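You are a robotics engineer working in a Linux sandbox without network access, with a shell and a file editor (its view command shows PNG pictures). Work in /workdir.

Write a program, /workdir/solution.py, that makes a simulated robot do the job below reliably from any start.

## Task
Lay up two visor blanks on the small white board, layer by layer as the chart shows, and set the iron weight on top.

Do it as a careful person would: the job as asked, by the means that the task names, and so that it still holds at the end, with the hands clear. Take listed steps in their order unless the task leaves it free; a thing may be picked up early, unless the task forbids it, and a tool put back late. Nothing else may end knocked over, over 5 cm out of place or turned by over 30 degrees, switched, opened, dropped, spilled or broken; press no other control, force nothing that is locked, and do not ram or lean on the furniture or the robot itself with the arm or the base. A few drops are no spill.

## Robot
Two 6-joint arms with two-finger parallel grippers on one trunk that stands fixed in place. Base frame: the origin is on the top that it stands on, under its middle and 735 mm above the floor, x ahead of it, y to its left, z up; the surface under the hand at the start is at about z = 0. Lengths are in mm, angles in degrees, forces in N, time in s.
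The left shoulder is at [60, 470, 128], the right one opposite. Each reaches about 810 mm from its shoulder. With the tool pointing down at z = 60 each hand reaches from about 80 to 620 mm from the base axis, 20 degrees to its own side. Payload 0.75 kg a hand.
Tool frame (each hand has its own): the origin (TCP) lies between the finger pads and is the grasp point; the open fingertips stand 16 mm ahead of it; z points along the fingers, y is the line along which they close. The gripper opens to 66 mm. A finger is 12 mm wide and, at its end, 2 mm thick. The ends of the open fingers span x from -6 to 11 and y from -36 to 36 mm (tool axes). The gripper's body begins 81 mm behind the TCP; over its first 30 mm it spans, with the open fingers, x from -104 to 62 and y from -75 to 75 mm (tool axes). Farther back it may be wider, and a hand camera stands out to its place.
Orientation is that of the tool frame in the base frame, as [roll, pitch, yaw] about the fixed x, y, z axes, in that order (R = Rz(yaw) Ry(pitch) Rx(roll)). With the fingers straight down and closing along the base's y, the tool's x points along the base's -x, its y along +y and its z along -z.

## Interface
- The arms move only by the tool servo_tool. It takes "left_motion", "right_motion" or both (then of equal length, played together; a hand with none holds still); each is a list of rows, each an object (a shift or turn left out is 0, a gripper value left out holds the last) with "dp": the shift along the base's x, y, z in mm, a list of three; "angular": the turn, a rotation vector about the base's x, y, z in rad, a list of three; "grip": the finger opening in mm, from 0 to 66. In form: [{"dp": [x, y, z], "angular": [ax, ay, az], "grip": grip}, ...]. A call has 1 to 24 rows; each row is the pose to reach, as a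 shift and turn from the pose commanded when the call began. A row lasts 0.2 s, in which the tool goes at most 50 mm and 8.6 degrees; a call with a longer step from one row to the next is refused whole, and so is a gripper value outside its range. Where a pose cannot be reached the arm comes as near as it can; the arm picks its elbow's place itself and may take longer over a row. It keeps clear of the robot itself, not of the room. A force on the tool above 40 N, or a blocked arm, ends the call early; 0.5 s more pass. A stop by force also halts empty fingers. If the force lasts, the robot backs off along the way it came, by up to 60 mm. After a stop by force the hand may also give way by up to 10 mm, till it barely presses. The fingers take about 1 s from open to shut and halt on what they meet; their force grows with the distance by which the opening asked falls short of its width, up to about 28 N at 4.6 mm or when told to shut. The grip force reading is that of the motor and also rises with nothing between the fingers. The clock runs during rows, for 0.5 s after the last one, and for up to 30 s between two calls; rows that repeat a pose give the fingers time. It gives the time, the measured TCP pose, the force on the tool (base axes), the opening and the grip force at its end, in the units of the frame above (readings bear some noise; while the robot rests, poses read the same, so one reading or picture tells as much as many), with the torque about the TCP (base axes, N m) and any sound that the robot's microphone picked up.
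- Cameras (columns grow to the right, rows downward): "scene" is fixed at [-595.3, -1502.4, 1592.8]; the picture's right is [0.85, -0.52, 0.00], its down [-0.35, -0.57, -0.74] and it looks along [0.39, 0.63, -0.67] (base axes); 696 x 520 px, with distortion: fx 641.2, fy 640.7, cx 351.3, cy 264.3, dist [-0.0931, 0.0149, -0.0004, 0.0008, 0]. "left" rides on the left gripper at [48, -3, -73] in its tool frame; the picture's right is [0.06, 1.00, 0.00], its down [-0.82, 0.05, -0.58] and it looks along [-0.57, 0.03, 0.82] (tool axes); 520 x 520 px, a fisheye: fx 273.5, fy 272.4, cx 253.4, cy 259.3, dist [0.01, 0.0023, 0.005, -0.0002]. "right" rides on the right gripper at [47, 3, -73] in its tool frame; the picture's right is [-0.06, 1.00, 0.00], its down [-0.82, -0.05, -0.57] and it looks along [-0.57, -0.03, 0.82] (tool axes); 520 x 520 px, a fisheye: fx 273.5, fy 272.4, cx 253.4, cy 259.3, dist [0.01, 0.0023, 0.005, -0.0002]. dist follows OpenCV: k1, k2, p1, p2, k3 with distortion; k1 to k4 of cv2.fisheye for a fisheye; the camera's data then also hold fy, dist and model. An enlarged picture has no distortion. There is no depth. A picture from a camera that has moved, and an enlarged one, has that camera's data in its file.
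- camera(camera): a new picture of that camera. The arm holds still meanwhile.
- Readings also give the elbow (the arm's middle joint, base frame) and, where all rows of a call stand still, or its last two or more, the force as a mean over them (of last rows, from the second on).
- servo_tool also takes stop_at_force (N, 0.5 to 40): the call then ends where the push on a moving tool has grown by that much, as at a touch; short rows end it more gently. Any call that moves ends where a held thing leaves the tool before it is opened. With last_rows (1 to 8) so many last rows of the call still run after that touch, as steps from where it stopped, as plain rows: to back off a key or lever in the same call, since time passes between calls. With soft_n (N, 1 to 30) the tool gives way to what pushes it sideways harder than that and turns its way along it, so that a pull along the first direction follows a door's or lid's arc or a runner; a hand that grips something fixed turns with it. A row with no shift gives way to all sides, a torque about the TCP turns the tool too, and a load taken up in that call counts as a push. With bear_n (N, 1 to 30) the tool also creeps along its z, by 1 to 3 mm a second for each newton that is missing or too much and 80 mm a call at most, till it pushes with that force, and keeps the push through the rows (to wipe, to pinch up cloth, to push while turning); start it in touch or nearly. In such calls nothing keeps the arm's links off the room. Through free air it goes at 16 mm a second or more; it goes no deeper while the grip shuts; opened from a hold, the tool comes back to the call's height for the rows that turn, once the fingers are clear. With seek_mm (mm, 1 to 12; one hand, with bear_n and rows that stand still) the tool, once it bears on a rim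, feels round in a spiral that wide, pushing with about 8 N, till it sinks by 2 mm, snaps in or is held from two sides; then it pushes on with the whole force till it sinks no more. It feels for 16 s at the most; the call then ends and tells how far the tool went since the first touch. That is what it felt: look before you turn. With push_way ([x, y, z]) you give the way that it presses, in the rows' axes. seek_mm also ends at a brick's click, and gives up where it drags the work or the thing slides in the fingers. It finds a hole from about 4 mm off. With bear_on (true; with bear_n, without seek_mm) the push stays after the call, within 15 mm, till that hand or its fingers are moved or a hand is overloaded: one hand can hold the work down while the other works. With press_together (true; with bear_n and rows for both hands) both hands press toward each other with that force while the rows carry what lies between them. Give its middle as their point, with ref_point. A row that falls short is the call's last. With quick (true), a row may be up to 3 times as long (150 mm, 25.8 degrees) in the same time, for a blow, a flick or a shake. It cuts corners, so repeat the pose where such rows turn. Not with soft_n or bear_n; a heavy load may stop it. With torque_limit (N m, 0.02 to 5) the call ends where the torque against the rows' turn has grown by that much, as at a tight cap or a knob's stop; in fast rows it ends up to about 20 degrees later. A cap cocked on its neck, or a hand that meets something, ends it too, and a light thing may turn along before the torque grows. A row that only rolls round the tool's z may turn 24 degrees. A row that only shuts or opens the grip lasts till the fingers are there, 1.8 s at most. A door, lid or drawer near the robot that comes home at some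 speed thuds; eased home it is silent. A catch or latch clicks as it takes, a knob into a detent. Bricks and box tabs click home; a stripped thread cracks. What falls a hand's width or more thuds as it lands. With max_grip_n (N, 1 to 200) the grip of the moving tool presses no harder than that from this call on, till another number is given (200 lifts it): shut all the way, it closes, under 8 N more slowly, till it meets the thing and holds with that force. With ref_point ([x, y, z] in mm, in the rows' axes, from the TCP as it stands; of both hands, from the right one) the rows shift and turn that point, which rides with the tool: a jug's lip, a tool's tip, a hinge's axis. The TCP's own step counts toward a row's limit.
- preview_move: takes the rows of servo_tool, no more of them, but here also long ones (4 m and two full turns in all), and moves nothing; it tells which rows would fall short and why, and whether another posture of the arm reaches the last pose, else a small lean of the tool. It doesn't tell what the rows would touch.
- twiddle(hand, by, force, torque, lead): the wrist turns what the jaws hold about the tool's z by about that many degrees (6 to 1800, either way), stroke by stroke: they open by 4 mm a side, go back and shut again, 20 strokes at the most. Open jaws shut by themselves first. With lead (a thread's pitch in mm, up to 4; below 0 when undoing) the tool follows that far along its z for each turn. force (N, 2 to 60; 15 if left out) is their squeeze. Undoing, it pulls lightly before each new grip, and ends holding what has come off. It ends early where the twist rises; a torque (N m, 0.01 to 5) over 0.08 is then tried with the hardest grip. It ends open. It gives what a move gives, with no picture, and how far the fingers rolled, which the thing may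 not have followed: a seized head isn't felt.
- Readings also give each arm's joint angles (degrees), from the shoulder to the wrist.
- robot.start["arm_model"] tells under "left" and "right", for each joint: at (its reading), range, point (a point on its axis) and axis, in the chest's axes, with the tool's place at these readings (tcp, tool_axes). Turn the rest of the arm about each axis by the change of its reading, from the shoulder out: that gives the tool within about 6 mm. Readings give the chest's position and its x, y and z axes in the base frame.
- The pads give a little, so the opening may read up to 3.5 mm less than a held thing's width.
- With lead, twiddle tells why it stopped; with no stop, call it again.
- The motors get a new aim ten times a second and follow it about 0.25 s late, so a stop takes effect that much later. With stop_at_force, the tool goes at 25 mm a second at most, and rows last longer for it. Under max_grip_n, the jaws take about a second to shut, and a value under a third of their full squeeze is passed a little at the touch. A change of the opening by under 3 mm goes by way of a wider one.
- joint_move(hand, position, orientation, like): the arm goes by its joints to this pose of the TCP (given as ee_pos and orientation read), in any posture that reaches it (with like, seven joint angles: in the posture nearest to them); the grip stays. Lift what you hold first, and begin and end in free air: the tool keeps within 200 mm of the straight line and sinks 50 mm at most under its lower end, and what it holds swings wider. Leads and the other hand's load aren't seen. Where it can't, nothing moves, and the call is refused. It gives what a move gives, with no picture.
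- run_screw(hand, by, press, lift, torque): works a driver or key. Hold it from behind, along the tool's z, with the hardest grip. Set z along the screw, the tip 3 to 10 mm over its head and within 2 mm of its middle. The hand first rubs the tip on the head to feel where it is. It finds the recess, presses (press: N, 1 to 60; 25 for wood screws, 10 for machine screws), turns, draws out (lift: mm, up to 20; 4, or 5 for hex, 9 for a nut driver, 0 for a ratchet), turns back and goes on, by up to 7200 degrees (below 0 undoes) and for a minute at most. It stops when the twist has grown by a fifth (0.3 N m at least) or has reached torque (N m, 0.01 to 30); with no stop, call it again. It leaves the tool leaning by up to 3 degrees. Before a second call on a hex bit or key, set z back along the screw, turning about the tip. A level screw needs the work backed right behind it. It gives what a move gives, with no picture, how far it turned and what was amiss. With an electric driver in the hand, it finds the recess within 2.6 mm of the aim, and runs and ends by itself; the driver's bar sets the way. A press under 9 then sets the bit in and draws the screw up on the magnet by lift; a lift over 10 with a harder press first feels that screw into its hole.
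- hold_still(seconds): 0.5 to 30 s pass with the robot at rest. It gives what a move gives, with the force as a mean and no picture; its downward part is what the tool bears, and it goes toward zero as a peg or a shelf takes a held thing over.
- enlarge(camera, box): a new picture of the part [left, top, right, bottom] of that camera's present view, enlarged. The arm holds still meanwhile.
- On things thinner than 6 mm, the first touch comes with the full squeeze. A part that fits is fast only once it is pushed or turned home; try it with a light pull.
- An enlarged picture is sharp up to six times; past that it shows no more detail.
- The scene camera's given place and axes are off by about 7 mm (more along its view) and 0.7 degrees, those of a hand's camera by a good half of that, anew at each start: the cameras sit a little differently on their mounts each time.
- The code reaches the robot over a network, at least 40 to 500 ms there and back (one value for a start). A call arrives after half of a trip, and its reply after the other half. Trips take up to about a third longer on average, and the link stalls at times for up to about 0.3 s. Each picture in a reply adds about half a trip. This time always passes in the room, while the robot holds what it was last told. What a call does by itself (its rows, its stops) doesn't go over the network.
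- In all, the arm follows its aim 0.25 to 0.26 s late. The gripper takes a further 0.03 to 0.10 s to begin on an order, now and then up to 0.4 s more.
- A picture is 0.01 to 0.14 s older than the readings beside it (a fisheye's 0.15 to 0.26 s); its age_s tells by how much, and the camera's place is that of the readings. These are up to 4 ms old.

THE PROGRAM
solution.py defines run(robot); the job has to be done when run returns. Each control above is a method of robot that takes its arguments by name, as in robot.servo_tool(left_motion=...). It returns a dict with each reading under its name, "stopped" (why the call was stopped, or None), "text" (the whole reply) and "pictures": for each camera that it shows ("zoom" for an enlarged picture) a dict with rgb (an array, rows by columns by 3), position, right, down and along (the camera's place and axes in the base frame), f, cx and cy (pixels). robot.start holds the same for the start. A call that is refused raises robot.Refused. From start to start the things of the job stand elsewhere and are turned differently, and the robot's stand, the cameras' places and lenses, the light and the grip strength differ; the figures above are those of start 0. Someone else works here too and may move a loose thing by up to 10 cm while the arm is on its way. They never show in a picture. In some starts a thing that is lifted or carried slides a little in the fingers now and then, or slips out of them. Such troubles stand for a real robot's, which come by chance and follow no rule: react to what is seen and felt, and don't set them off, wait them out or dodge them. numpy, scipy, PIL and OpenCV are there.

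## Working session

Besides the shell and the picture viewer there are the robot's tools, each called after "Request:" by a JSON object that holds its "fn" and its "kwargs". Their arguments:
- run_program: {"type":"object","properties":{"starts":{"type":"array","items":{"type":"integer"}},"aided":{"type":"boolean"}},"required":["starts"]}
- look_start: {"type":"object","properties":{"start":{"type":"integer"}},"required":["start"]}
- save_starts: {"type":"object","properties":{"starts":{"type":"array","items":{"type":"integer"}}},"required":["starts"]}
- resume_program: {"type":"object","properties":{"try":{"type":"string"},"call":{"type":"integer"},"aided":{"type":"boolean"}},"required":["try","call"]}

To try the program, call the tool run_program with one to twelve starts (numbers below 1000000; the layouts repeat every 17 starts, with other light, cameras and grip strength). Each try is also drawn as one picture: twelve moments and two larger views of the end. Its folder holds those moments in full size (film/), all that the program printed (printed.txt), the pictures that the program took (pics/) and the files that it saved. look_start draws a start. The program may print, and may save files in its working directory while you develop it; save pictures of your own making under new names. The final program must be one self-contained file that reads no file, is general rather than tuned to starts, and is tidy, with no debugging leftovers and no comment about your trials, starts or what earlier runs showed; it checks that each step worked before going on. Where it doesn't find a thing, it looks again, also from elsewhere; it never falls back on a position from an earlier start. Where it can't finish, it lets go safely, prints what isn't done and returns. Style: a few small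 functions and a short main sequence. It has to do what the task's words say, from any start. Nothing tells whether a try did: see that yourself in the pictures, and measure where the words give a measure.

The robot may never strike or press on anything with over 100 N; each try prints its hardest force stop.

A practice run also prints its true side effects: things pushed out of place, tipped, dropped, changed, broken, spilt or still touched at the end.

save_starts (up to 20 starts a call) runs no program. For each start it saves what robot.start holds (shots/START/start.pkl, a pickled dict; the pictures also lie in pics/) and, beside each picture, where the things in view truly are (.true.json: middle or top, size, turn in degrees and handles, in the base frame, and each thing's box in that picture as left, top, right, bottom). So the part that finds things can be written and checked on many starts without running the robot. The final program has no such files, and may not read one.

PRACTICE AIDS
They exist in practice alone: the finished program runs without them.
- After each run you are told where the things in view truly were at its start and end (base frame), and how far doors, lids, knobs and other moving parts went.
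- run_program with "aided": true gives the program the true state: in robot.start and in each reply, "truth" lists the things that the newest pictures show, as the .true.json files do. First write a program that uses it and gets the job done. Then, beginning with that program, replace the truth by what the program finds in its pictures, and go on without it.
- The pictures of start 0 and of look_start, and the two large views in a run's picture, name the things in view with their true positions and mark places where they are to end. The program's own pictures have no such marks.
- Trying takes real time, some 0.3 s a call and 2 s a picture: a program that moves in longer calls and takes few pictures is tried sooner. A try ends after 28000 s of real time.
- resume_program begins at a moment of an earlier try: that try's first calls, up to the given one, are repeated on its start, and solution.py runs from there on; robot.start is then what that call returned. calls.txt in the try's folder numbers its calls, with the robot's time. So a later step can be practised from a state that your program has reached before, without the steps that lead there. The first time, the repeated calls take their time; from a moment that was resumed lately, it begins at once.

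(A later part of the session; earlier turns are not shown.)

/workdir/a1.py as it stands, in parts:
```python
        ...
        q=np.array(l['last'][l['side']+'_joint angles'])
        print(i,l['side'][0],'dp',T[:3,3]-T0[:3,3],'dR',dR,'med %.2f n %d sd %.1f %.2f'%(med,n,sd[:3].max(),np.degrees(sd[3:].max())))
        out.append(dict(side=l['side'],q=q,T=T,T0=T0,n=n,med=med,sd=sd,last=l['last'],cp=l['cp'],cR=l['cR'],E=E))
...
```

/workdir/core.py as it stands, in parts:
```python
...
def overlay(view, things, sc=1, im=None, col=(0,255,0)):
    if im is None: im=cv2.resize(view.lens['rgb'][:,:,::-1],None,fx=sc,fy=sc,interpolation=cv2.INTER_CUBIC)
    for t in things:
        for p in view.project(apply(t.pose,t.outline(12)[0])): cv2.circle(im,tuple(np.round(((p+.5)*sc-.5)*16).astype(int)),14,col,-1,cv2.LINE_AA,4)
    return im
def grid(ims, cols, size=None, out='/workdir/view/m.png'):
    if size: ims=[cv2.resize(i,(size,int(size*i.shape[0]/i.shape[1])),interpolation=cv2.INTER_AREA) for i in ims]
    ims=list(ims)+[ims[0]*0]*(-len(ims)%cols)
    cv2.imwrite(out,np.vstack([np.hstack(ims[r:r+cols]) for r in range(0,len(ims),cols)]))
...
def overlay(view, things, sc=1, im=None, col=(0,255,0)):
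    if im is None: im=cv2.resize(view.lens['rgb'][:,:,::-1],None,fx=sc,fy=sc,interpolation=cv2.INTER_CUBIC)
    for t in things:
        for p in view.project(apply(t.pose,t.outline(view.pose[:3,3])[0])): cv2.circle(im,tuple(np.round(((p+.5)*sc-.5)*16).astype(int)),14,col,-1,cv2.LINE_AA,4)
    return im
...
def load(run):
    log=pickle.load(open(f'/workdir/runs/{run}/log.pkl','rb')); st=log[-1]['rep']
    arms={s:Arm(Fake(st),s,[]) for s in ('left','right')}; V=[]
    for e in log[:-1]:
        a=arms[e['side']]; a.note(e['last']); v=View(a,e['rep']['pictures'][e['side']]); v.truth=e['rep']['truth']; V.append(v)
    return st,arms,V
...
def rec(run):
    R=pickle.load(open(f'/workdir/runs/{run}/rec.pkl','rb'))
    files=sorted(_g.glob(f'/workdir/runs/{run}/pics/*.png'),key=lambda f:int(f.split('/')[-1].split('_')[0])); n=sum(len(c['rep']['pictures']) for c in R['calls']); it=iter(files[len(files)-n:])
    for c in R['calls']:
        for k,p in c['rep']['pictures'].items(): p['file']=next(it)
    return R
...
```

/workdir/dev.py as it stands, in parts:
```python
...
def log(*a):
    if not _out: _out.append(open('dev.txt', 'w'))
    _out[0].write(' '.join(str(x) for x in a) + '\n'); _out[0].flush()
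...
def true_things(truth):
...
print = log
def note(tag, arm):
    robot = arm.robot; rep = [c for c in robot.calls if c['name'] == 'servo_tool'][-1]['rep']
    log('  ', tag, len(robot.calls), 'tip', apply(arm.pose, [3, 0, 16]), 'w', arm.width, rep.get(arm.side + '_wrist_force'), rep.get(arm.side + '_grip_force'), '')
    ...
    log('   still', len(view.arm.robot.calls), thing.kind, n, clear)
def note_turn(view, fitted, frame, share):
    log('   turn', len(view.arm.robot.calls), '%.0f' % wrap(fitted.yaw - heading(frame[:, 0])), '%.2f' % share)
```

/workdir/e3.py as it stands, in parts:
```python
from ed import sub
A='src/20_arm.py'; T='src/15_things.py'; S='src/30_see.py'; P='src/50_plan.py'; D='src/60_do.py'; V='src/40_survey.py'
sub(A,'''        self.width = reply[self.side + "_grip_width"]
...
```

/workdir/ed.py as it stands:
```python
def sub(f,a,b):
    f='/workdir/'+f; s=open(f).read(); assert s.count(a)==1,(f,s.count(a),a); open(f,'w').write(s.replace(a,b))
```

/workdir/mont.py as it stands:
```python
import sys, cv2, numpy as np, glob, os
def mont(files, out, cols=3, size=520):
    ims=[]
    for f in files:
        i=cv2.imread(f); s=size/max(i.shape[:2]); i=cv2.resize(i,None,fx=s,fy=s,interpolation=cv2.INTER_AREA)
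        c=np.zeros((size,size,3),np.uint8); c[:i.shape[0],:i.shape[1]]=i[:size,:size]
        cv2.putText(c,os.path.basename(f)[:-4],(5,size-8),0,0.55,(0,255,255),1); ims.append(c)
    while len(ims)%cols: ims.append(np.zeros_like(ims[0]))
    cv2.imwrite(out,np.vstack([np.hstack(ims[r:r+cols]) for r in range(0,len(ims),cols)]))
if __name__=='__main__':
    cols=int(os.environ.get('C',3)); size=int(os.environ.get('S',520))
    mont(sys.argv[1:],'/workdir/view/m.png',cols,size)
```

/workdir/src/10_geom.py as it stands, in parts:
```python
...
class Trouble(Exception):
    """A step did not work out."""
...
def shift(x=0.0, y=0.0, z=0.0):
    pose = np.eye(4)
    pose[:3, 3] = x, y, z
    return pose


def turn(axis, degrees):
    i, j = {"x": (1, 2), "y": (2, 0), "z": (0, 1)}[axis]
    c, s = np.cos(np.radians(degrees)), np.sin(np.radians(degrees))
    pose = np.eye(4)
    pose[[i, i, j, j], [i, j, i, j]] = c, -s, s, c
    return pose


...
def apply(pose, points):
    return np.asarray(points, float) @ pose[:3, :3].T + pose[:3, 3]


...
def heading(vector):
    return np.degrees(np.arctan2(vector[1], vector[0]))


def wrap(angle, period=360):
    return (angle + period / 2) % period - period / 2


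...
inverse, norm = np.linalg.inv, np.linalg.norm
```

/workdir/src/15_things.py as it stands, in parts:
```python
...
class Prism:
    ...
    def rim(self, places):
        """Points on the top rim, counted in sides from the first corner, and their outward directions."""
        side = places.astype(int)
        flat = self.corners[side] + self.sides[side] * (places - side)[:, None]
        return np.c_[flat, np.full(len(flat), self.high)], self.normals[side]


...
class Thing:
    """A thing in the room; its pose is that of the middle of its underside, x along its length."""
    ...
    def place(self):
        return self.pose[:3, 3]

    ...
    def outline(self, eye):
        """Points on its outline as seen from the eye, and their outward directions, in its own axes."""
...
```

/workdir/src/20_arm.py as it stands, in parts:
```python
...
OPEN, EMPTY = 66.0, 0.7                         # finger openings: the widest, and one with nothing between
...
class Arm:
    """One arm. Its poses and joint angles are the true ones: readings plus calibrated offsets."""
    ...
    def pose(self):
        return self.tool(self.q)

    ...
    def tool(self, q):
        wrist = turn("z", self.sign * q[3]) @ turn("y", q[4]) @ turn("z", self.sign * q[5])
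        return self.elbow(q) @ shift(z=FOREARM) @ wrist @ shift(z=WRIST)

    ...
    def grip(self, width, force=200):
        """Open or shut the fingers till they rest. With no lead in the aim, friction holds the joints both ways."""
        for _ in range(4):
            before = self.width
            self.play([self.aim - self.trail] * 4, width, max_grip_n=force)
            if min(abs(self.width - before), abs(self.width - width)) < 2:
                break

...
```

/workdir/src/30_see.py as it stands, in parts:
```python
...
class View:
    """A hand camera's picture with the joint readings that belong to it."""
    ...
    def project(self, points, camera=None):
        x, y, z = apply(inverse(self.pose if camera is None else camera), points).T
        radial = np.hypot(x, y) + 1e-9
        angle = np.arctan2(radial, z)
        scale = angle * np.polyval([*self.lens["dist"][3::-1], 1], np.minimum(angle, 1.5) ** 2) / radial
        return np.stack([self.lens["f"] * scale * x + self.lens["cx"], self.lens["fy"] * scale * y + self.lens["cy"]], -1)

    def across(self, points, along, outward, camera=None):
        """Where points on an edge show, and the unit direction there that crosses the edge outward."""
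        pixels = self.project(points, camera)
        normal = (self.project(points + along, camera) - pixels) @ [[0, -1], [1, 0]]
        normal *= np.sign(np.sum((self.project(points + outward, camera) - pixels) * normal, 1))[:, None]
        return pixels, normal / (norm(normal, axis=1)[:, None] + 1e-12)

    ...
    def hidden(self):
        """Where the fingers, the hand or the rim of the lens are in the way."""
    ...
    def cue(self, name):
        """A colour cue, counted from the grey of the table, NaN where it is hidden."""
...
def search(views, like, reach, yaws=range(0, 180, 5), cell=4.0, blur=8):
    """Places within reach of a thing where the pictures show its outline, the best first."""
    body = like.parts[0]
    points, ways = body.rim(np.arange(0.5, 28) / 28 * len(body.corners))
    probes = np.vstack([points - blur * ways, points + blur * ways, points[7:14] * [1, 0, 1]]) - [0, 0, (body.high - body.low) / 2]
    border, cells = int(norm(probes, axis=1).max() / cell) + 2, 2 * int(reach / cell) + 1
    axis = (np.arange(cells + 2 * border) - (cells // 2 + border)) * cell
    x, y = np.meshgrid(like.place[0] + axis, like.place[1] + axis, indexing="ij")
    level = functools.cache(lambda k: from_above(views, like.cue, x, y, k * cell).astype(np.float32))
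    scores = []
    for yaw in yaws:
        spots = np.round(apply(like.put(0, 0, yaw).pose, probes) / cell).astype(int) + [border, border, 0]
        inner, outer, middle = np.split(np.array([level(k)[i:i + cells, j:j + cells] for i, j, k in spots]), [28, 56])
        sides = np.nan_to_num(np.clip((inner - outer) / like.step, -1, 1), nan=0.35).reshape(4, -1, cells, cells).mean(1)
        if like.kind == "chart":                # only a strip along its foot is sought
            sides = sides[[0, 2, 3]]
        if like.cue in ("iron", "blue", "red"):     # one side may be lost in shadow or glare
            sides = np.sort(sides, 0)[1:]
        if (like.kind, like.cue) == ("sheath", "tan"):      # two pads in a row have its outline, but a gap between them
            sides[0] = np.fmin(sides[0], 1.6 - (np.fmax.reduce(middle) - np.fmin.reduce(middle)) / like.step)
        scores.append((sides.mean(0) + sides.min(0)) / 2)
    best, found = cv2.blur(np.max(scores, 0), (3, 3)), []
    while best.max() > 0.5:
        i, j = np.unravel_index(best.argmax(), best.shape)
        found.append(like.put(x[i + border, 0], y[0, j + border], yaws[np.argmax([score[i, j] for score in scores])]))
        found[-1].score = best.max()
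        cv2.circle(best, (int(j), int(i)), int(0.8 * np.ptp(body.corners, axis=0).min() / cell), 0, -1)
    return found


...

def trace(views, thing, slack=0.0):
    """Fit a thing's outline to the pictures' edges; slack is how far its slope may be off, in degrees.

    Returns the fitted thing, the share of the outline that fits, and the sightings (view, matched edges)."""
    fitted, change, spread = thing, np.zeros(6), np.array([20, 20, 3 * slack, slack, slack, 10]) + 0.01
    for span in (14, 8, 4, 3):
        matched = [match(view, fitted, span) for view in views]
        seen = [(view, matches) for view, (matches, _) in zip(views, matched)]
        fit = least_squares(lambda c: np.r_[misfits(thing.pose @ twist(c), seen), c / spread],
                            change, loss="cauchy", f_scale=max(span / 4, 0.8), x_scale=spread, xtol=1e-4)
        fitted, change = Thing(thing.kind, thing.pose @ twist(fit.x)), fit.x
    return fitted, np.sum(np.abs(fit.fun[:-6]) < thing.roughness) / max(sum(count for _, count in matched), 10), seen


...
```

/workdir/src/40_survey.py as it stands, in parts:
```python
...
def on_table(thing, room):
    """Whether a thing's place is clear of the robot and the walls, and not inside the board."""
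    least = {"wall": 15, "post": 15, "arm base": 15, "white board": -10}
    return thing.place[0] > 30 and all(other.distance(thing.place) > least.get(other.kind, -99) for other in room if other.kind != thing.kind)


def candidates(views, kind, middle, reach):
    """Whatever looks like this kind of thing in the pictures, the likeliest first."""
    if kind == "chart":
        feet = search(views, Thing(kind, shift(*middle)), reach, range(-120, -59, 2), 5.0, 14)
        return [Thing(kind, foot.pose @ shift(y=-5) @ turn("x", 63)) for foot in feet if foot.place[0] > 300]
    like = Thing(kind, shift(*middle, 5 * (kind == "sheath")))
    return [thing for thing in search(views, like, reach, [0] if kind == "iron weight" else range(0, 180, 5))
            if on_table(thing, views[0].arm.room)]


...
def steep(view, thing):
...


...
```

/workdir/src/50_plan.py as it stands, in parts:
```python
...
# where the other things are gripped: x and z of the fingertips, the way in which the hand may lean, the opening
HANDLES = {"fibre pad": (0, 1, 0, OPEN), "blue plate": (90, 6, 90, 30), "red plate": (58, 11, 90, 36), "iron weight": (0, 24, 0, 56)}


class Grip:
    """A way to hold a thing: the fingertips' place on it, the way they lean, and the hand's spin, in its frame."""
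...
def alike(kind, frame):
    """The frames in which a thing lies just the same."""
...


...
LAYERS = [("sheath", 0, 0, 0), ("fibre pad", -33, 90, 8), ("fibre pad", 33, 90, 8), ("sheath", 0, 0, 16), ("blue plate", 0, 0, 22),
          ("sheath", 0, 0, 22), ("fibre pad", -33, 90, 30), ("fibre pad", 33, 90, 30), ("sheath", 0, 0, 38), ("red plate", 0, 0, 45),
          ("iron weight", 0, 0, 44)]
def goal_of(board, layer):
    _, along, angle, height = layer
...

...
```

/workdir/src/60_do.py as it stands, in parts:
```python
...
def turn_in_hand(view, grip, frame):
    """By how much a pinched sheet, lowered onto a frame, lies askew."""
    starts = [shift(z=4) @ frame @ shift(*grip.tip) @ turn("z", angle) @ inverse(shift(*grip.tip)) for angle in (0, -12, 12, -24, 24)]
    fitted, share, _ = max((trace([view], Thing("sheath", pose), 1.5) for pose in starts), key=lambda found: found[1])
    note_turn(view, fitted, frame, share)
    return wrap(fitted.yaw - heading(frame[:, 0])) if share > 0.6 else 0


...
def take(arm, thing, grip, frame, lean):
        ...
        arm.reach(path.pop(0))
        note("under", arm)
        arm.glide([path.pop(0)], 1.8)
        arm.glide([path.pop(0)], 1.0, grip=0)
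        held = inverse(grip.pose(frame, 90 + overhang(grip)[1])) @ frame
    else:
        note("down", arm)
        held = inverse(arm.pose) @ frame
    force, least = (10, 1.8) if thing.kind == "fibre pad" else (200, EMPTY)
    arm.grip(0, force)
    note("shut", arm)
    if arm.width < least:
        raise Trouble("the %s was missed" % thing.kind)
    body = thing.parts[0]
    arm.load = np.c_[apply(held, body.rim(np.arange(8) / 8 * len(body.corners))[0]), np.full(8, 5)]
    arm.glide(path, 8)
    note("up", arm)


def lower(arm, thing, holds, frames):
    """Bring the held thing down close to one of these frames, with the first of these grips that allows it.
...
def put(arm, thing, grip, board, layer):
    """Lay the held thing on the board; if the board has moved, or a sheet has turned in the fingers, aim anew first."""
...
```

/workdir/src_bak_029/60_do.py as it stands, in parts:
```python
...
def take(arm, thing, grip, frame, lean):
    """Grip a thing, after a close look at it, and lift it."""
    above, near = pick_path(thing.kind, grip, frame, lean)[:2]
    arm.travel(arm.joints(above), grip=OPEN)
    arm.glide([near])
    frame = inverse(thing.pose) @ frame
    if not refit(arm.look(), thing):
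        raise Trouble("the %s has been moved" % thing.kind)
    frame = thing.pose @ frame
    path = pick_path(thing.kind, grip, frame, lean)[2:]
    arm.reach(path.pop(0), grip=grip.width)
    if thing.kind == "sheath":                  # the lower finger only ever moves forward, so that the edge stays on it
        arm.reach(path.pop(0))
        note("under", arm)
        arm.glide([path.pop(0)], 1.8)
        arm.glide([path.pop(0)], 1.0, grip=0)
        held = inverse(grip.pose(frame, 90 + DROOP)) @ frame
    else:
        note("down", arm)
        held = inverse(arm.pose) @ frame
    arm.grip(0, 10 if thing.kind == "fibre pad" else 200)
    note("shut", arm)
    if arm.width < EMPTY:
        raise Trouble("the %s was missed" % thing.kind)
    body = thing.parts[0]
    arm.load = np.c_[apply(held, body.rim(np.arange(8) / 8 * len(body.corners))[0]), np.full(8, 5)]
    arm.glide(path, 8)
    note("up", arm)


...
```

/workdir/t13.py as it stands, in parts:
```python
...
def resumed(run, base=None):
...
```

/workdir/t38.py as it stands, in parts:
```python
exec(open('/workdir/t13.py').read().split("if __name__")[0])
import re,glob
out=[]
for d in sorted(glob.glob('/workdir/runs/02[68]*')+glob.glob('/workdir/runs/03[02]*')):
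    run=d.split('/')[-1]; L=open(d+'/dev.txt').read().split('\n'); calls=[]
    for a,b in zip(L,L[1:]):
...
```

```bash
cd /workdir && cat > t39.py <<'E'
exec(open('/workdir/core.py').read())
import sys
def loadv(d):
    a=Arm.__new__(Arm); a.__dict__.update(d['arm']); a.room=[]; v=View(a,d['lens']); v.reading,v.width=d['reading'],d['width']; return v
if __name__=='__main__':
    D=pickle.load(open('wnear.pkl','rb')); ims=[]
    for d in D[int(sys.argv[1]):int(sys.argv[2])]:
        v=loadv(d); t=Thing('iron weight',d['true']); f,sh,seen=trace([v],Thing('iron weight',shift(*d['prior'])))
        print(d['run'],d['n'],(np.array(d['prior'])-t.place)[:2],(f.place-t.place)[:2],'%.2f'%sh)
        im=v.lens['rgb'][:,:,::-1].copy()
        if len(sys.argv)>3: im=cv2.cvtColor(np.nan_to_num(128+200*v.cue('iron')).clip(0,255).astype(np.uint8),cv2.COLOR_GRAY2BGR)
        im=overlay(v,[t],im=im); im=overlay(v,[f],im=im,col=(0,0,255))
        ims.append(im[90:410,100:420])
    grid(ims,4,380)
E
python3 t39.py 11 23
```

```text
030_start10 318 [-6.  1.] [-6.17 -0.38] 0.67
030_start21 337 [6. 4.] [1.89 2.27] 0.67
030_start23 388 [-2.  5.] [-3.64 -0.36] 0.89
030_start3 335 [-1.  0.] [-2.51 -2.35] 0.92
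032_start1 326 [2. 7.] [-3.11  3.17] 0.79
032_start11 326 [13. 14.] [-2.09  1.03] 0.71
032_start11 344 [-0.7  1.7] [-0.59  1.56] 0.83
032_start12 359 [3. 4.] [0.24 0.27] 0.90
032_start14 342 [2. 7.] [3.43 5.55] 0.87
032_start15 308 [ 9. 11.] [ 0.58 -3.83] 0.88
032_start16 330 [ 6. 15.] [-1.39  9.53] 0.58
032_start22 326 [ 7. 16.] [-0.86 -1.78] 0.54
```

View /workdir/view/m.png

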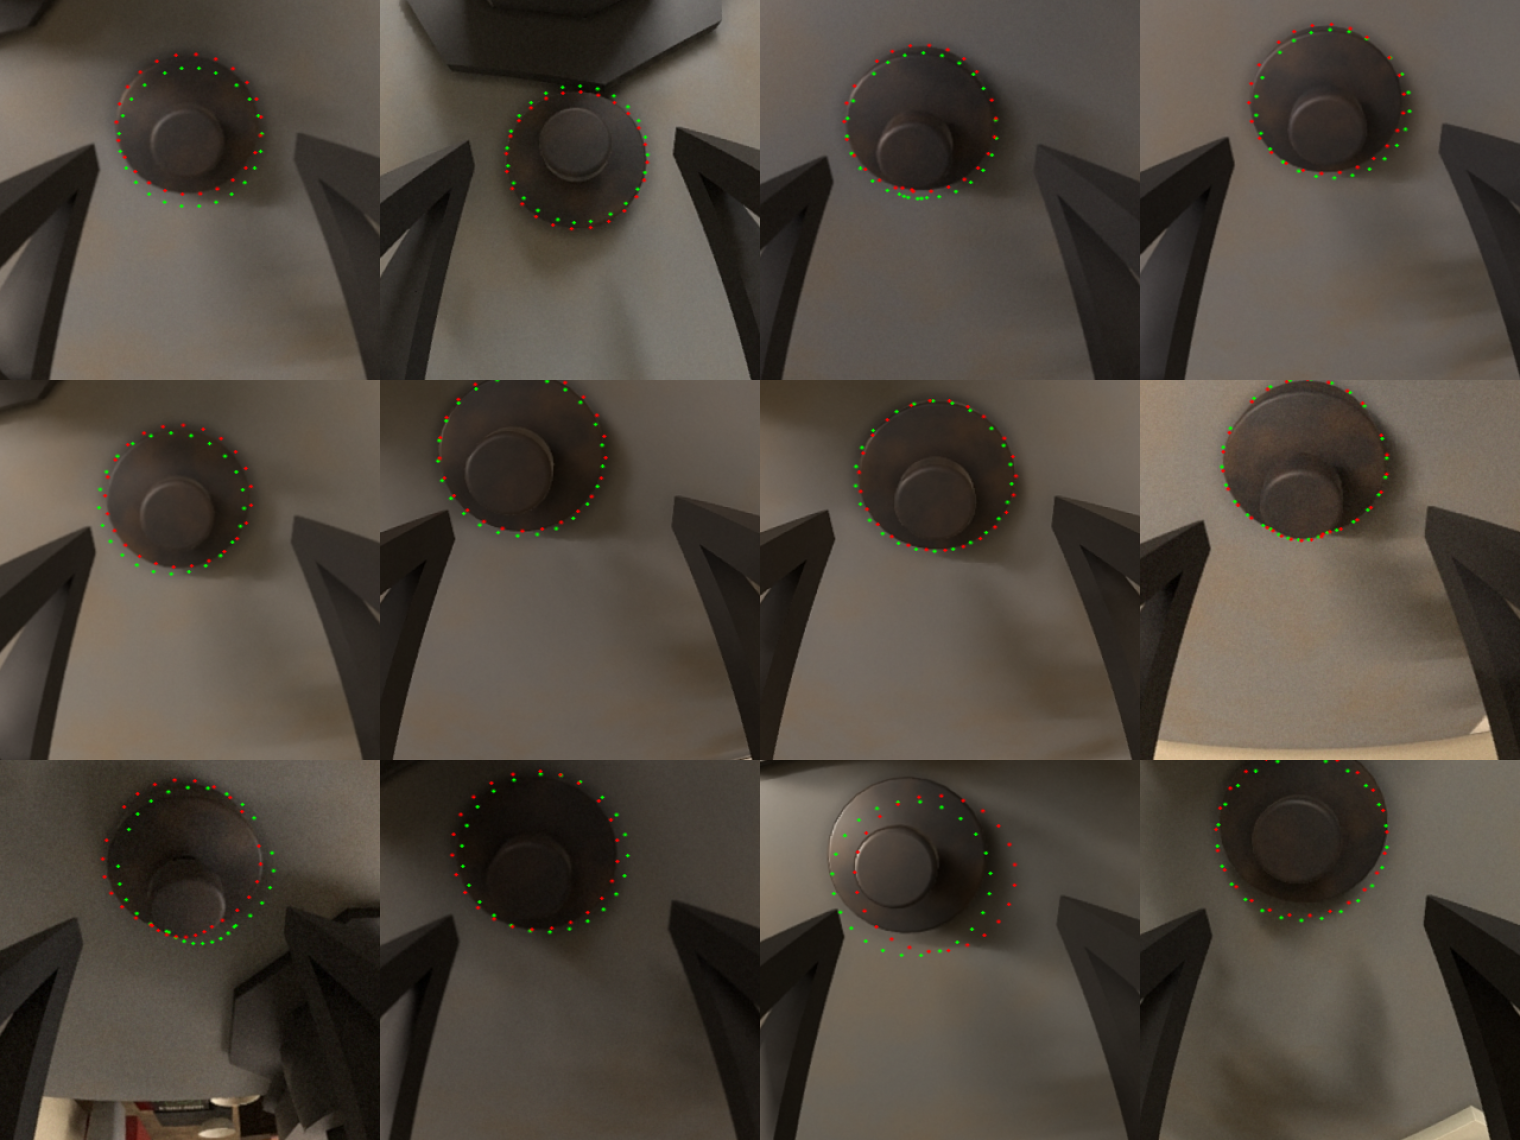

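```bash
cd /workdir && cat > t40.py <<'E'
# collect all views with the weight in sight (near, confirm, survey) and some without
exec(open('/workdir/t13.py').read().split("if __name__")[0])
import re,glob
out=[]
for d in sorted(glob.glob('/workdir/runs/02[68]*')+glob.glob('/workdir/runs/03[02]*')):
    run=d.split('/')[-1]
    try: arms,room,V=resumed(run)
    except Exception as e: print(run,repr(e)); continue
    L=open(d+'/dev.txt').read().split('\n')
    fits={int(l.split()[1]) for l in L if l.strip().startswith('fit') and 'iron' in l.split('moved')[0]}
    for n,v in V.items():
        T=[t for t in true_things(v.truth or []) if t.kind=='iron weight']
        if T and (n in fits or n<80) and steep(v,T[0]):
            p=v.project(T[0].place[None])[0]
            if 30<p[0]<490 and 30<p[1]<400 and not v.hidden()[int(p[1]),int(p[0])]:
                out.append(dict(run=run,n=n,arm={k:x for k,x in v.arm.__dict__.items() if k not in('robot','room','other')},lens=v.lens,reading=v.reading,width=v.width,true=T[0].pose,near=n in fits))
pickle.dump(out,open('wall.pkl','wb')); print(len(out), sum(d['near'] for d in out))
E
python3 t40.py
cat > t41.py <<'E'
exec(open('/workdir/t39.py').read().split("if __name__")[0])
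def encircle(view, weight, reach=28, sat=0.02, sig=1.2):
    slopes = np.gradient(np.where(view.hidden(), np.nan, view.colours.mean(2)))[::-1]
    eye = apply(inverse(weight.pose), view.pose[:3, 3])
    points, ways = (np.vstack(part) for part in zip(weight.outline(view.pose[:3,3]), *(part.rim(np.arange(0.5, 24)) for part in weight.parts)))
    places, outward = apply(weight.pose, points), ways @ weight.pose[:3, :3].T
    _, normal = view.across(places, np.cross([0, 0, 1], outward), outward)
    moves = np.mgrid[-reach:reach + 1, -reach:reach + 1, :1].reshape(3, -1).T
    pixels = view.project((places + moves[:, None]).reshape(-1, 3)).astype(np.float32).reshape(len(moves), -1, 2)
    xx, xy, yy = (cv2.remap(cv2.GaussianBlur((slopes[i] * slopes[j]).astype(np.float32), (0, 0), sig), pixels, None, cv2.INTER_LINEAR, borderValue=np.nan) for i, j in ((0, 0), (0, 1), (1, 1)))
    u, v = normal.T
    lined = (xx - yy) * (u * u - v * v) + 4 * xy * u * v
    score = np.nan_to_num(lined / (xx + yy + sat ** 2), nan=0.1).mean(1)
    return Thing(weight.kind, shift(*moves[score.argmax()]) @ weight.pose), score.max()
if __name__=='__main__':
    D=pickle.load(open('wall.pkl','rb')); rng=np.random.default_rng(0)
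    for sat,sig in ((0.01,1.2),(0.02,1.2),(0.04,1.2),(0.02,0.8),(0.02,2)):
        res=[]
        for d in D:
            v=loadv(d); t=Thing('iron weight',d['true']); dist=norm(t.place-v.pose[:3,3])
            f,s=encircle(v,t.put(*(t.place[:2]+rng.uniform(-15,15,2)),0),sat=sat,sig=sig)
            neg=[]
            for a in rng.uniform(0,6.28,2):
                neg.append(encircle(v,t.put(*(t.place[:2]+90*np.array([np.cos(a),np.sin(a)])),0),sat=sat,sig=sig)[1])
            res.append((0 if dist<200 else 1 if d['near'] else 2,norm((f.place-t.place)[:2]),s,max(neg)))
        res=np.array(res); print(sat,sig)
        for k in range(3):
            r=res[res[:,0]==k]; print('  ',k,len(r),'err',np.percentile(r[:,1],[50,90,100]),'score',np.percentile(r[:,2],[0,10,50]),'neg',np.percentile(r[:,3],[50,90,100]))
E
time python3 t41.py
```

```text
028_start23 FileNotFoundError(2, 'No such file or directory')
030_start22 FileNotFoundError(2, 'No such file or directory')
103 59
0.01 1.2
   0 24 err [ 3.76  7.73 48.91] score [0.28 0.75 0.86] neg [0.15 0.23 0.26]
   1 35 err [3.03 5.25 9.98] score [0.25 0.6  0.79] neg [0.2  0.29 0.33]
   2 44 err [ 4.33  9.8  15.84] score [0.41 0.65 0.78] neg [0.18 0.26 0.31]
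0.02 1.2
   0 24 err [ 4.02  7.5  14.32] score [0.25 0.69 0.8 ] neg [0.12 0.19 0.28]
   1 35 err [ 2.93  5.27 25.91] score [0.24 0.55 0.74] neg [0.2  0.3  0.34]
   2 44 err [ 3.94  9.6  13.5 ] score [0.38 0.62 0.75] neg [0.15 0.24 0.3 ]
0.04 1.2
   0 24 err [ 4.06  7.27 14.6 ] score [0.21 0.56 0.68] neg [0.11 0.17 0.2 ]
   1 35 err [ 2.67  4.96 31.46] score [0.2  0.44 0.63] neg [0.15 0.24 0.29]
   2 44 err [ 3.72  9.27 11.82] score [0.34 0.54 0.66] neg [0.13 0.19 0.21]
0.02 0.8
   0 24 err [ 3.93  6.92 14.46] score [0.24 0.66 0.79] neg [0.11 0.19 0.25]
   1 35 err [ 3.    5.36 25.48] score [0.25 0.56 0.75] neg [0.19 0.27 0.31]
   2 44 err [ 4.25  9.21 10.98] score [0.4  0.62 0.77] neg [0.18 0.22 0.31]
0.02 2
   0 24 err [ 4.01  7.92 14.92] score [0.25 0.71 0.79] neg [0.13 0.2  0.23]
   1 35 err [ 2.98  5.26 24.29] score [0.22 0.54 0.72] neg [0.17 0.24 0.29]
   2 44 err [ 4.29  8.74 14.48] score [0.36 0.58 0.71] neg [0.17 0.22 0.27]
real	0m37.761s
user	1m7.301s
sys	0m7.459s
```

```bash
cd /workdir && cat > t42.py <<'E'
exec(open('/workdir/t41.py').read().split("if __name__=='__main__':\n    D=pickle.load(open('wall")[0])
D=pickle.load(open('wall.pkl','rb')); rng=np.random.default_rng(0); ims=[]
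for d in D:
    v=loadv(d); t=Thing('iron weight',d['true']); dist=norm(t.place-v.pose[:3,3])
    f,s=encircle(v,t.put(*(t.place[:2]+rng.uniform(-15,15,2)),0),sat=0.01,sig=1.2); e=norm((f.place-t.place)[:2])
    if d['near'] and (s<0.62 or e>6.5):
        print(d['run'],d['n'],int(dist),t.place,'%.1f %.2f'%(e,s))
        im=overlay(v,[t]); im=overlay(v,[f],im=im,col=(0,0,255)); p=v.project(t.place[None])[0].astype(int).clip(130,390)
        ims.append(im[p[1]-130:p[1]+130,p[0]-130:p[0]+130])
grid(ims[:12],4,330)
E
python3 t42.py
```

```text
026_start7 295 141 [ 243. -403.    0.] 6.8 0.90
030_start10 318 157 [ 216. -357.    0.] 6.7 0.83
030_start10 335 236 [292.  51.  50.] 1.5 0.56
032_start12 371 230 [253.  57.  51.] 2.3 0.58
032_start14 354 233 [245.  55.  49.] 6.9 0.57
032_start16 330 144 [ 212. -431.    0.] 10.3 0.83
032_start16 346 448 [468.   6. -23.] 29.9 0.27
032_start16 352 179 [468.   6. -23.] 30.2 0.29
032_start22 326 137 [ 143. -336.    0.] 7.8 0.82
```

View /workdir/view/m.png

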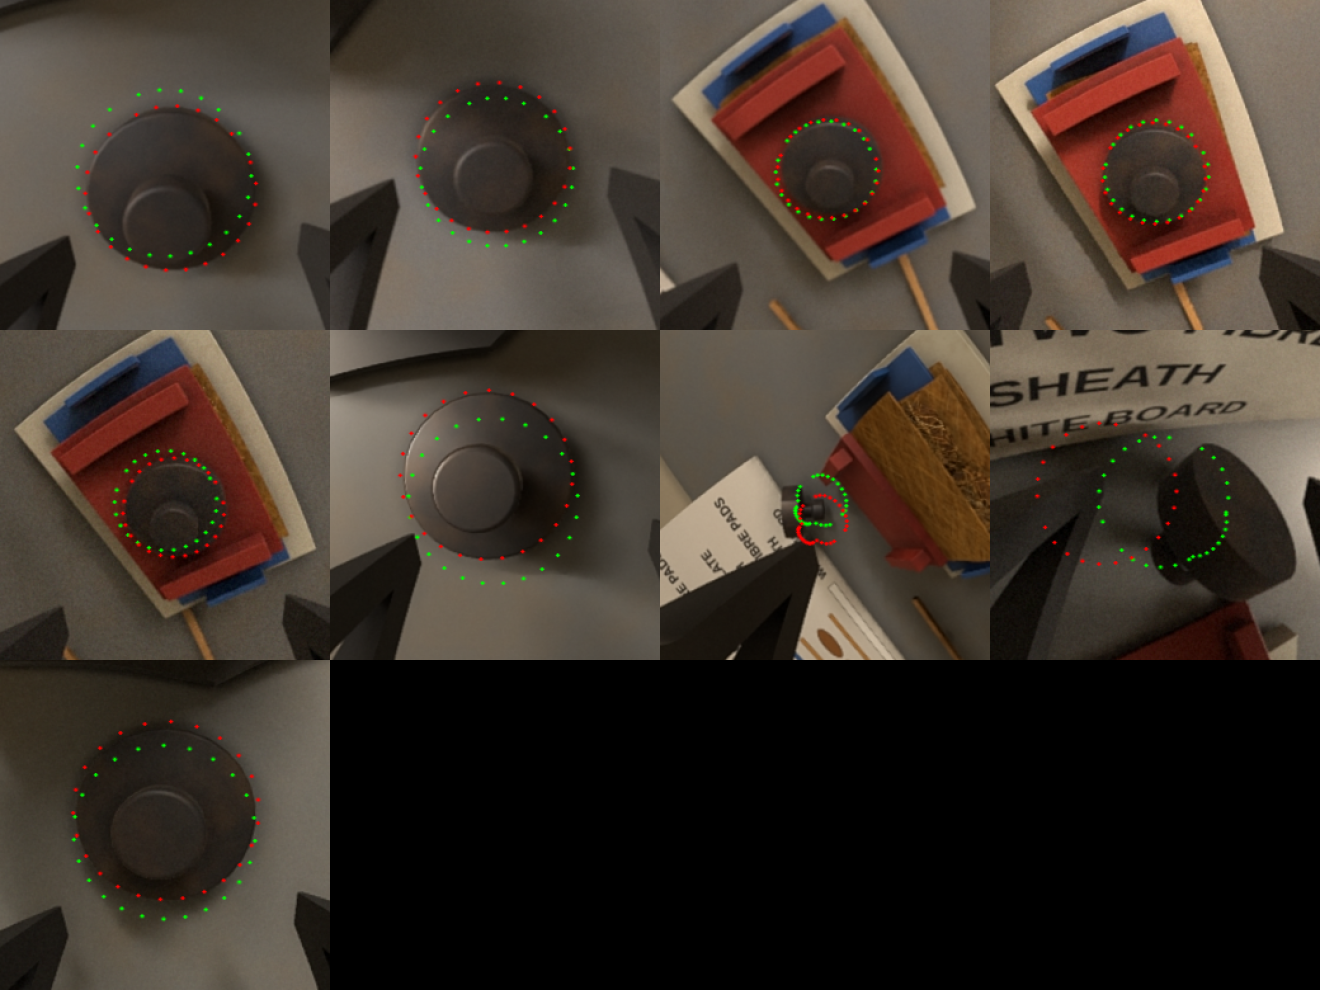

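```bash
cd /workdir && cat > e4.py <<'E'
from ed import sub
sub('src/30_see.py','''def trace(views, thing, slack=0.0):
    """Fit a thing's outline to the pictures' edges; slack is how far its slope may be off, in degrees.

    Returns the fitted thing, the share of the outline that fits, and the sightings (view, matched edges)."""
''','''def encircle(view, weight, reach=28):
    """Fit the weight by the sharp lines of its rims, since shadow and glare blur its colour; tells how well they fit."""
    slopes = np.gradient(np.where(view.hidden(), np.nan, view.colours.mean(2)))[::-1]
    rims = [weight.outline(view.pose[:3, 3])] + [part.rim(np.arange(0.5, 24)) for part in weight.parts]
    points, ways = (np.vstack(part) for part in zip(*rims))
    places, outward = apply(weight.pose, points), ways @ weight.pose[:3, :3].T
    u, v = view.across(places, np.cross([0, 0, 1], outward), outward)[1].T
    moves = np.mgrid[-reach:reach + 1, -reach:reach + 1, :1].reshape(3, -1).T
    pixels = view.project((places + moves[:, None]).reshape(-1, 3)).astype(np.float32).reshape(len(moves), -1, 2)
    xx, xy, yy = (cv2.remap(cv2.GaussianBlur(slopes[i] * slopes[j], (0, 0), 1.2), pixels, None, cv2.INTER_LINEAR, borderValue=np.nan)
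                  for i, j in ((0, 0), (0, 1), (1, 1)))
    scores = np.nan_to_num(((xx - yy) * (u * u - v * v) + 4 * xy * u * v) / (xx + yy + 1e-4), nan=0.1).mean(1)
    return Thing(weight.kind, shift(*moves[scores.argmax()]) @ weight.pose), scores.max(), []


def trace(views, thing, slack=0.0):
    """Fit a thing's outline to the pictures' edges; slack is how far its slope may be off, in degrees.

    Returns the fitted thing, the share of the outline that fits, and the sightings (view, matched edges)."""
    if thing.kind == "iron weight":
        return max((encircle(view, thing) for view in views), key=lambda found: found[1], default=(thing, 0, []))
''')
sub('src/40_survey.py','''    return [thing for thing in search(views, like, reach, [0] if kind == "iron weight" else range(0, 180, 5))
            if on_table(thing, views[0].arm.room)]
''','''    found = [thing for thing in search(views, like, reach) if on_table(thing, views[0].arm.room)]
    if kind == "iron weight":                   # a shadow may look much like it
        traced = [trace([view for view in views if steep(view, thing)], thing) for thing in found[:5]]
        return [thing for thing, share, _ in sorted(traced, key=lambda found: -found[1]) if share > 0.45]
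    return found
''')
sub('src/30_see.py','''    for yaw in yaws:
        spots''','''    for yaw in yaws[:1 if like.kind == "iron weight" else None]:
        spots''')
E
python3 e4.py
cat > rp2.py <<'E'
import pickle,sys
R=pickle.load(open(f'/workdir/runs/{sys.argv[1]}/rec.pkl','rb')); C=[(i+1,c['name'],c['kw']) for i,c in enumerate(R['calls']) if int(sys.argv[2])<=i+1<=int(sys.argv[3])]
open('/workdir/solution.py','w').write('C=%r\n'%C+'''
def run(robot):
    f=open('dev.txt','w')
    for n,name,kw in C:
        if name!='servo_tool': continue
        side='left' if 'left_motion' in kw else 'right'
        r=robot.servo_tool(**kw); T=robot.camera(camera=side)['truth']
        print(n,r[side+'_ee_pos'],r[side+'_orientation'],r[side+'_grip_width'],[t['own_corners'] for t in T if 'sheath' in t['name'] and t['centre'][2]>8],file=f,flush=True)
''')
print('resume at',int(sys.argv[2])-1)
E
python3 rp2.py 032_start21 82 87
```

```text
resume at 81
```

Request:
{"fn": "resume_program", "kwargs": {"try": "032_start21", "call": 81, "aided": true}}

```text
start 21: the program ran to its end; ended at 243 s after 12 calls; force stops 0; side effects: lay ply is still touched; picture: runs/033_start21/film.png
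truly, at the start (base frame, mm): sheath piece middle [255.0, 345.0, 7.0], its own corners [[305.0, 276.0, 12.0], [305.0, 415.0, 12.0], [207.0, 416.0, 1.0], [206.0, 274.0, 1.0]], 100% lying open; sheath piece middle [255.0, 515.0, 7.0], its own corners [[305.0, 445.0, 12.0], [304.0, 585.0, 12.0], [205.0, 585.0, 1.0], [204.0, 444.0, 1.0]], 100% lying open; sheath piece middle [395.0, 345.0, 7.0], its own corners [[445.0, 274.0, 12.0], [443.0, 414.0, 12.0], [346.0, 414.0, 1.0], [346.0, 275.0, 1.0]], 100% lying open; sheath piece middle [395.0, 515.0, 7.0], its own corners [[445.0, 445.0, 12.0], [444.0, 584.0, 12.0], [344.0, 586.0, 1.0], [344.0, 445.0, 1.0]], 100% lying open; fibre pad middle [430.0, 210.0, 7.0]; fibre pad middle [430.0, 115.0, 7.0]; fibre pad middle [430.0, 20.0, 7.0]; fibre pad middle [405.0, -76.0, 7.0]; blue parting plate middle [207.0, -114.0, 11.0], turned 127.0 degrees; red press plate middle [375.0, -328.0, 13.0], turned -9.0 degrees; iron weight middle [136.0, -344.0, 23.0], turned 1.0 degrees; small white board middle [246.0, 180.0, 8.0], turned 178.0 degrees; layer chart middle [600.0, 141.0, 133.0], turned -96.0 degrees
truly, at the end (base frame, mm): sheath piece middle [241.0, 188.0, 24.0], its own corners [[316.0, 226.0, 35.0], [180.0, 244.0, 42.0], [164.0, 151.0, 17.0], [304.0, 130.0, 17.0]], 100% lying open; sheath piece middle [255.0, 515.0, 7.0], its own corners [[305.0, 445.0, 12.0], [304.0, 585.0, 12.0], [205.0, 585.0, 1.0], [204.0, 444.0, 1.0]], 100% lying open; sheath piece middle [395.0, 345.0, 7.0], its own corners [[445.0, 274.0, 12.0], [443.0, 414.0, 12.0], [346.0, 414.0, 1.0], [346.0, 275.0, 1.0]], 100% lying open; sheath piece middle [395.0, 515.0, 7.0], its own corners [[445.0, 445.0, 12.0], [444.0, 584.0, 12.0], [344.0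, 586.0, 1.0], [344.0, 445.0, 1.0]], 100% lying open; fibre pad middle [430.0, 210.0, 7.0]; fibre pad middle [430.0, 115.0, 7.0]; fibre pad middle [430.0, 20.0, 7.0]; fibre pad middle [405.0, -76.0, 7.0]; blue parting plate middle [207.0, -114.0, 11.0], turned 127.0 degrees; red press plate middle [375.0, -328.0, 13.0], turned -9.0 degrees; iron weight middle [136.0, -344.0, 23.0], turned 1.0 degrees; small white board middle [246.0, 180.0, 8.0], turned 178.0 degrees; layer chart middle [600.0, 141.0, 133.0], turned -96.0 degrees
```

```bash
cd /workdir && cat runs/033*/dev.txt; python3 mont.py $(ls runs/033*/pics/*.png | tail -6)
```

```text
82 [296.4, 341.5, 25.7] [-135.2, 0.7, 88.6] 22.4 []
83 [296.5, 341.4, 33.5] [-135.3, 0.8, 88.8] 1.9 [[[304.0, 277.0, 30.0], [295.0, 415.0, 29.0], [202.0, 410.0, 1.0], [210.0, 268.0, 1.0]]]
84 [297.0, 341.3, 33.9] [-135.5, 0.9, 88.8] 1.9 [[[305.0, 277.0, 30.0], [295.0, 415.0, 30.0], [202.0, 410.0, 1.0], [211.0, 268.0, 1.0]]]
85 [269.6, 340.7, 126.9] [-135.6, 0.9, 88.4] 1.9 [[[277.0, 279.0, 135.0], [264.0, 415.0, 120.0], [205.0, 402.0, 41.0], [217.0, 262.0, 57.0]]]
86 [249.6, 200.4, 133.7] [-136.1, 0.2, 176.8] 1.7 [[[314.0, 191.0, 126.0], [178.0, 207.0, 139.0], [162.0, 148.0, 62.0], [302.0, 131.0, 47.0]]]
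87 [250.2, 233.9, 43.4] [-135.5, 1.0, 177.0] 1.9 [[[316.0, 226.0, 35.0], [180.0, 244.0, 42.0], [164.0, 151.0, 17.0], [304.0, 130.0, 17.0]]]
```

View /workdir/view/m.png

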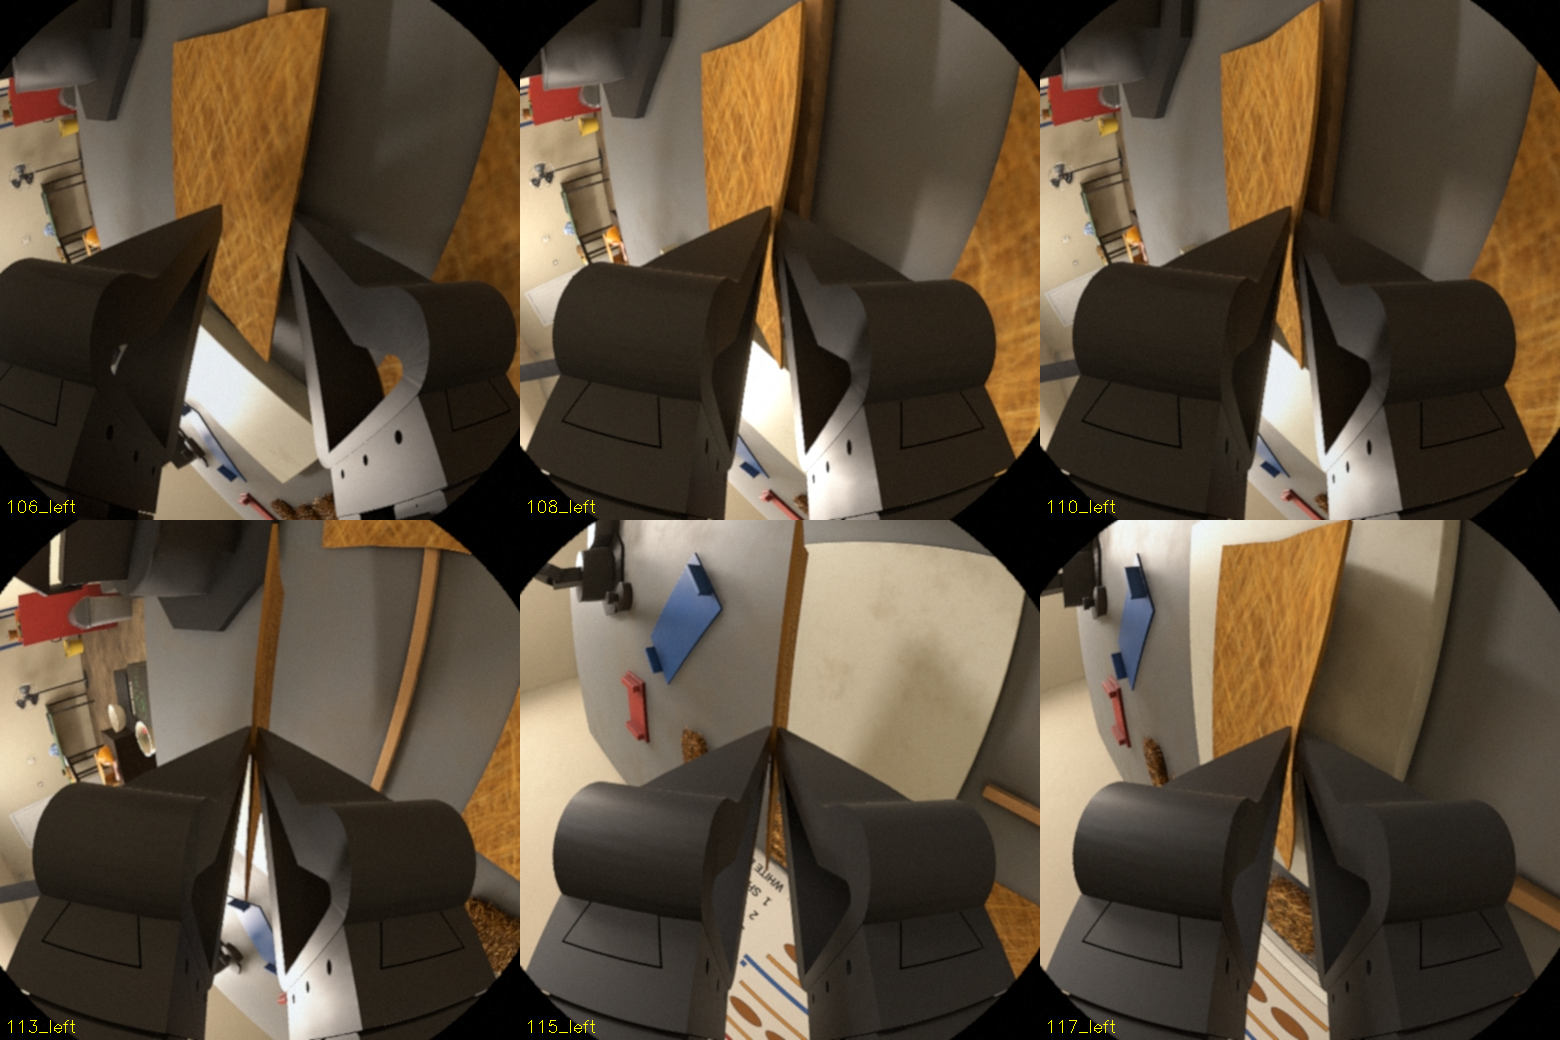

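```bash
cd /workdir && cat > t43.py <<'E'
exec(open('/workdir/t13.py').read().split("if __name__")[0])
import re,glob
out=[]
for d in sorted(glob.glob('/workdir/runs/03[02]*')):
    run=d.split('/')[-1]
    try: arms,room,V=resumed(run)
    except Exception as e: continue
    R=pickle.load(open(d+'/rec.pkl','rb')); L=open(d+'/dev.txt').read().split('\n'); kind=None; first=True
    for l in L:
        w=l.split()
        if not w: continue
        if w[0]=='LAYER': layer=int(w[1])
        if w[0]=='TAKE':
            kind=w[1]; first=True; m=re.search(r'\((.*)\) (\S+) (\S+) (\S+)',l); tip=eval(m.group(1)); way,spin=float(m.group(2)),float(m.group(3))
        if w[0]=='still' and kind=='sheath' and first:
            first=False; n=int(w[1]); v=V[n]; st=[s for s in R['states'] if s['index']==layer][0]
            board=[Thing(k,p) for k,p in st['room'] if k=='white board'][0]; g=Grip(0,tip,way,spin,(45,),22)
            frame=min(alike('sheath',goal_of(board,LAYERS[layer])),key=lambda f:norm(g.pose(f,45)[:3,3]-v.tool[:3,3]))
            T=min([t for t in true_things(v.truth) if t.kind=='sheath'],key=lambda t:norm(t.place-frame[:3,3]-[0,0,10]))
            out.append(dict(run=run,n=n,layer=layer,arm={k:x for k,x in v.arm.__dict__.items() if k not in('robot','room','other')},lens=v.lens,reading=v.reading,width=v.width,true=T.pose,frame=frame,tip=tip))
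pickle.dump(out,open('turn.pkl','wb')); print(len(out))
E
python3 t43.py
cat > t44.py <<'E'
exec(open('/workdir/t39.py').read().split("if __name__")[0])
D=pickle.load(open('turn.pkl','rb'))
def new(view,tip,frame):
    fits=[]
    for angle in range(-48,49,12):
        start=shift(z=4)@frame@shift(*tip)@turn('z',angle)@inverse(shift(*tip))
        fitted,share,_=trace([view],Thing('sheath',start),1.5)
        slid=norm((apply(fitted.pose,tip)-apply(frame,tip))[:2])
        fits.append((share-max(slid-8,0)/50,wrap(fitted.yaw-heading(frame[:,0])),slid,share))
    return max(fits)
for d in D:
    v=loadv(d); true=wrap(heading(d['true'][:,0])-heading(d['frame'][:,0]),180); s,a,slid,sh=new(v,d['tip'],d['frame'])
    if abs(a-true)>3 or s<0.7 or abs(true)>6: print(d['run'],d['n'],d['layer'],d['tip'],'true %.0f got %.0f share %.2f slid %.0f'%(true,a,sh,slid))
E
time python3 t44.py
```

```text
49
030_start1 331 8 (0, 43, 2) true 8 got 5 share 0.81 slid 3
030_start10 159 3 (-62, 42, 2) true 4 got -0 share 1.00 slid 8
030_start10 290 8 (-62, 42, 2) true 0 got -3 share 0.96 slid 9
030_start21 86 0 (0, 41, 2) true -11 got -14 share 0.97 slid 3
030_start23 159 3 (0, 41, 2) true 8 got 11 share 1.00 slid 2
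030_start3 172 3 (62, 42, 2) true -6 got -8 share 1.00 slid 14
030_start3 214 5 (0, 43, 2) true -2 got -6 share 0.96 slid 14
032_start1 285 8 (-62, 42, 2) true -8 got -8 share 1.00 slid 4
032_start16 97 0 (-62, 42, 2) true 0 got -3 share 1.00 slid 10
032_start16 172 3 (-62, 42, 2) true -1 got -4 share 1.00 slid 7
032_start21 88 0 (0, 41, 2) true -38 got -39 share 0.75 slid 7
real	0m20.851s
user	0m20.904s
sys	0m0.124s
```

```bash
cd /workdir && cat > e5.py <<'E'
from ed import sub
sub('src/60_do.py','''    starts = [shift(z=4) @ frame @ shift(*grip.tip) @ turn("z", angle) @ inverse(shift(*grip.tip)) for angle in (0, -12, 12, -24, 24)]
    fitted, share, _ = max((trace([view], Thing("sheath", pose), 1.5) for pose in starts), key=lambda found: found[1])
    note_turn(view, fitted, frame, share)
    return wrap(fitted.yaw - heading(frame[:, 0])) if share > 0.6 else 0
''','''    fits, pivot = [(0.55, 0.0)], shift(*grip.tip)
    for angle in range(-48, 49, 12):
        fitted, share, _ = trace([view], Thing("sheath", shift(z=4) @ frame @ pivot @ turn("z", angle) @ inverse(pivot)), 1.5)
        slid = norm(((fitted.pose - frame) @ pivot)[:2, 3])         # it turns more readily than it slides
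        fits.append((share - max(slid - 8, 0) / 50, wrap(fitted.yaw - heading(frame[:, 0]))))
    note_turn(view, *max(fits))
    return max(fits)[1]
''')
sub('dev.py','''def note_turn(view, fitted, frame, share):
    log('   turn', len(view.arm.robot.calls), '%.0f' % wrap(fitted.yaw - heading(frame[:, 0])), '%.2f' % share)''','''def note_turn(view, share, angle):
    log('   turn', len(view.arm.robot.calls), '%.0f' % angle, '%.2f' % share)''')
sub('src/60_do.py','''    force, least = (10, 1.8) if thing.kind == "fibre pad" else (200, EMPTY)
    arm.grip(0, force)
    note("shut", arm)
    if arm.width < least:
''','''    arm.grip(0, 10 if thing.kind == "fibre pad" else 200)
    note("shut", arm)
    if arm.width < FIRM[thing.kind]:
''')
sub('src/60_do.py','''    note("up", arm)
''','''    note("up", arm)
    if arm.width < FIRM[thing.kind]:
        raise Trouble("the %s is slipping" % thing.kind)
''')
sub('src/50_plan.py','''"iron weight": (0, 24, 0, 56)}
''','''"iron weight": (0, 24, 0, 56)}
# the least opening at which each is firmly held
FIRM = {"sheath": EMPTY, "fibre pad": 1.8, "blue plate": 3.8, "red plate": 11.5, "iron weight": 20.7}
''')
E
python3 e5.py; tail -2 runs/032_start1/calls.txt | cut -c1-150
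cat > solution.py <<'E'
def run(robot):
    f=open('dev.txt','w')
    for i in range(4):
        T=robot.camera(camera='scene')['truth']
        print(' '.join('%s%s'%(t['name'][:2],[int(x) for x in t['centre']])+('t%d'%t['tilt'] if t.get('tilt') else '') for t in sorted(T,key=lambda t:t['centre'][2]) if t['centre'][2]>15 and 'chart' not in t['name']).replace(', ',','),file=f,flush=True)
        if i<3: robot.hold_still(seconds=20)
E
```

```text
339 730.3 s camera
340 736.0 s servo_tool
```

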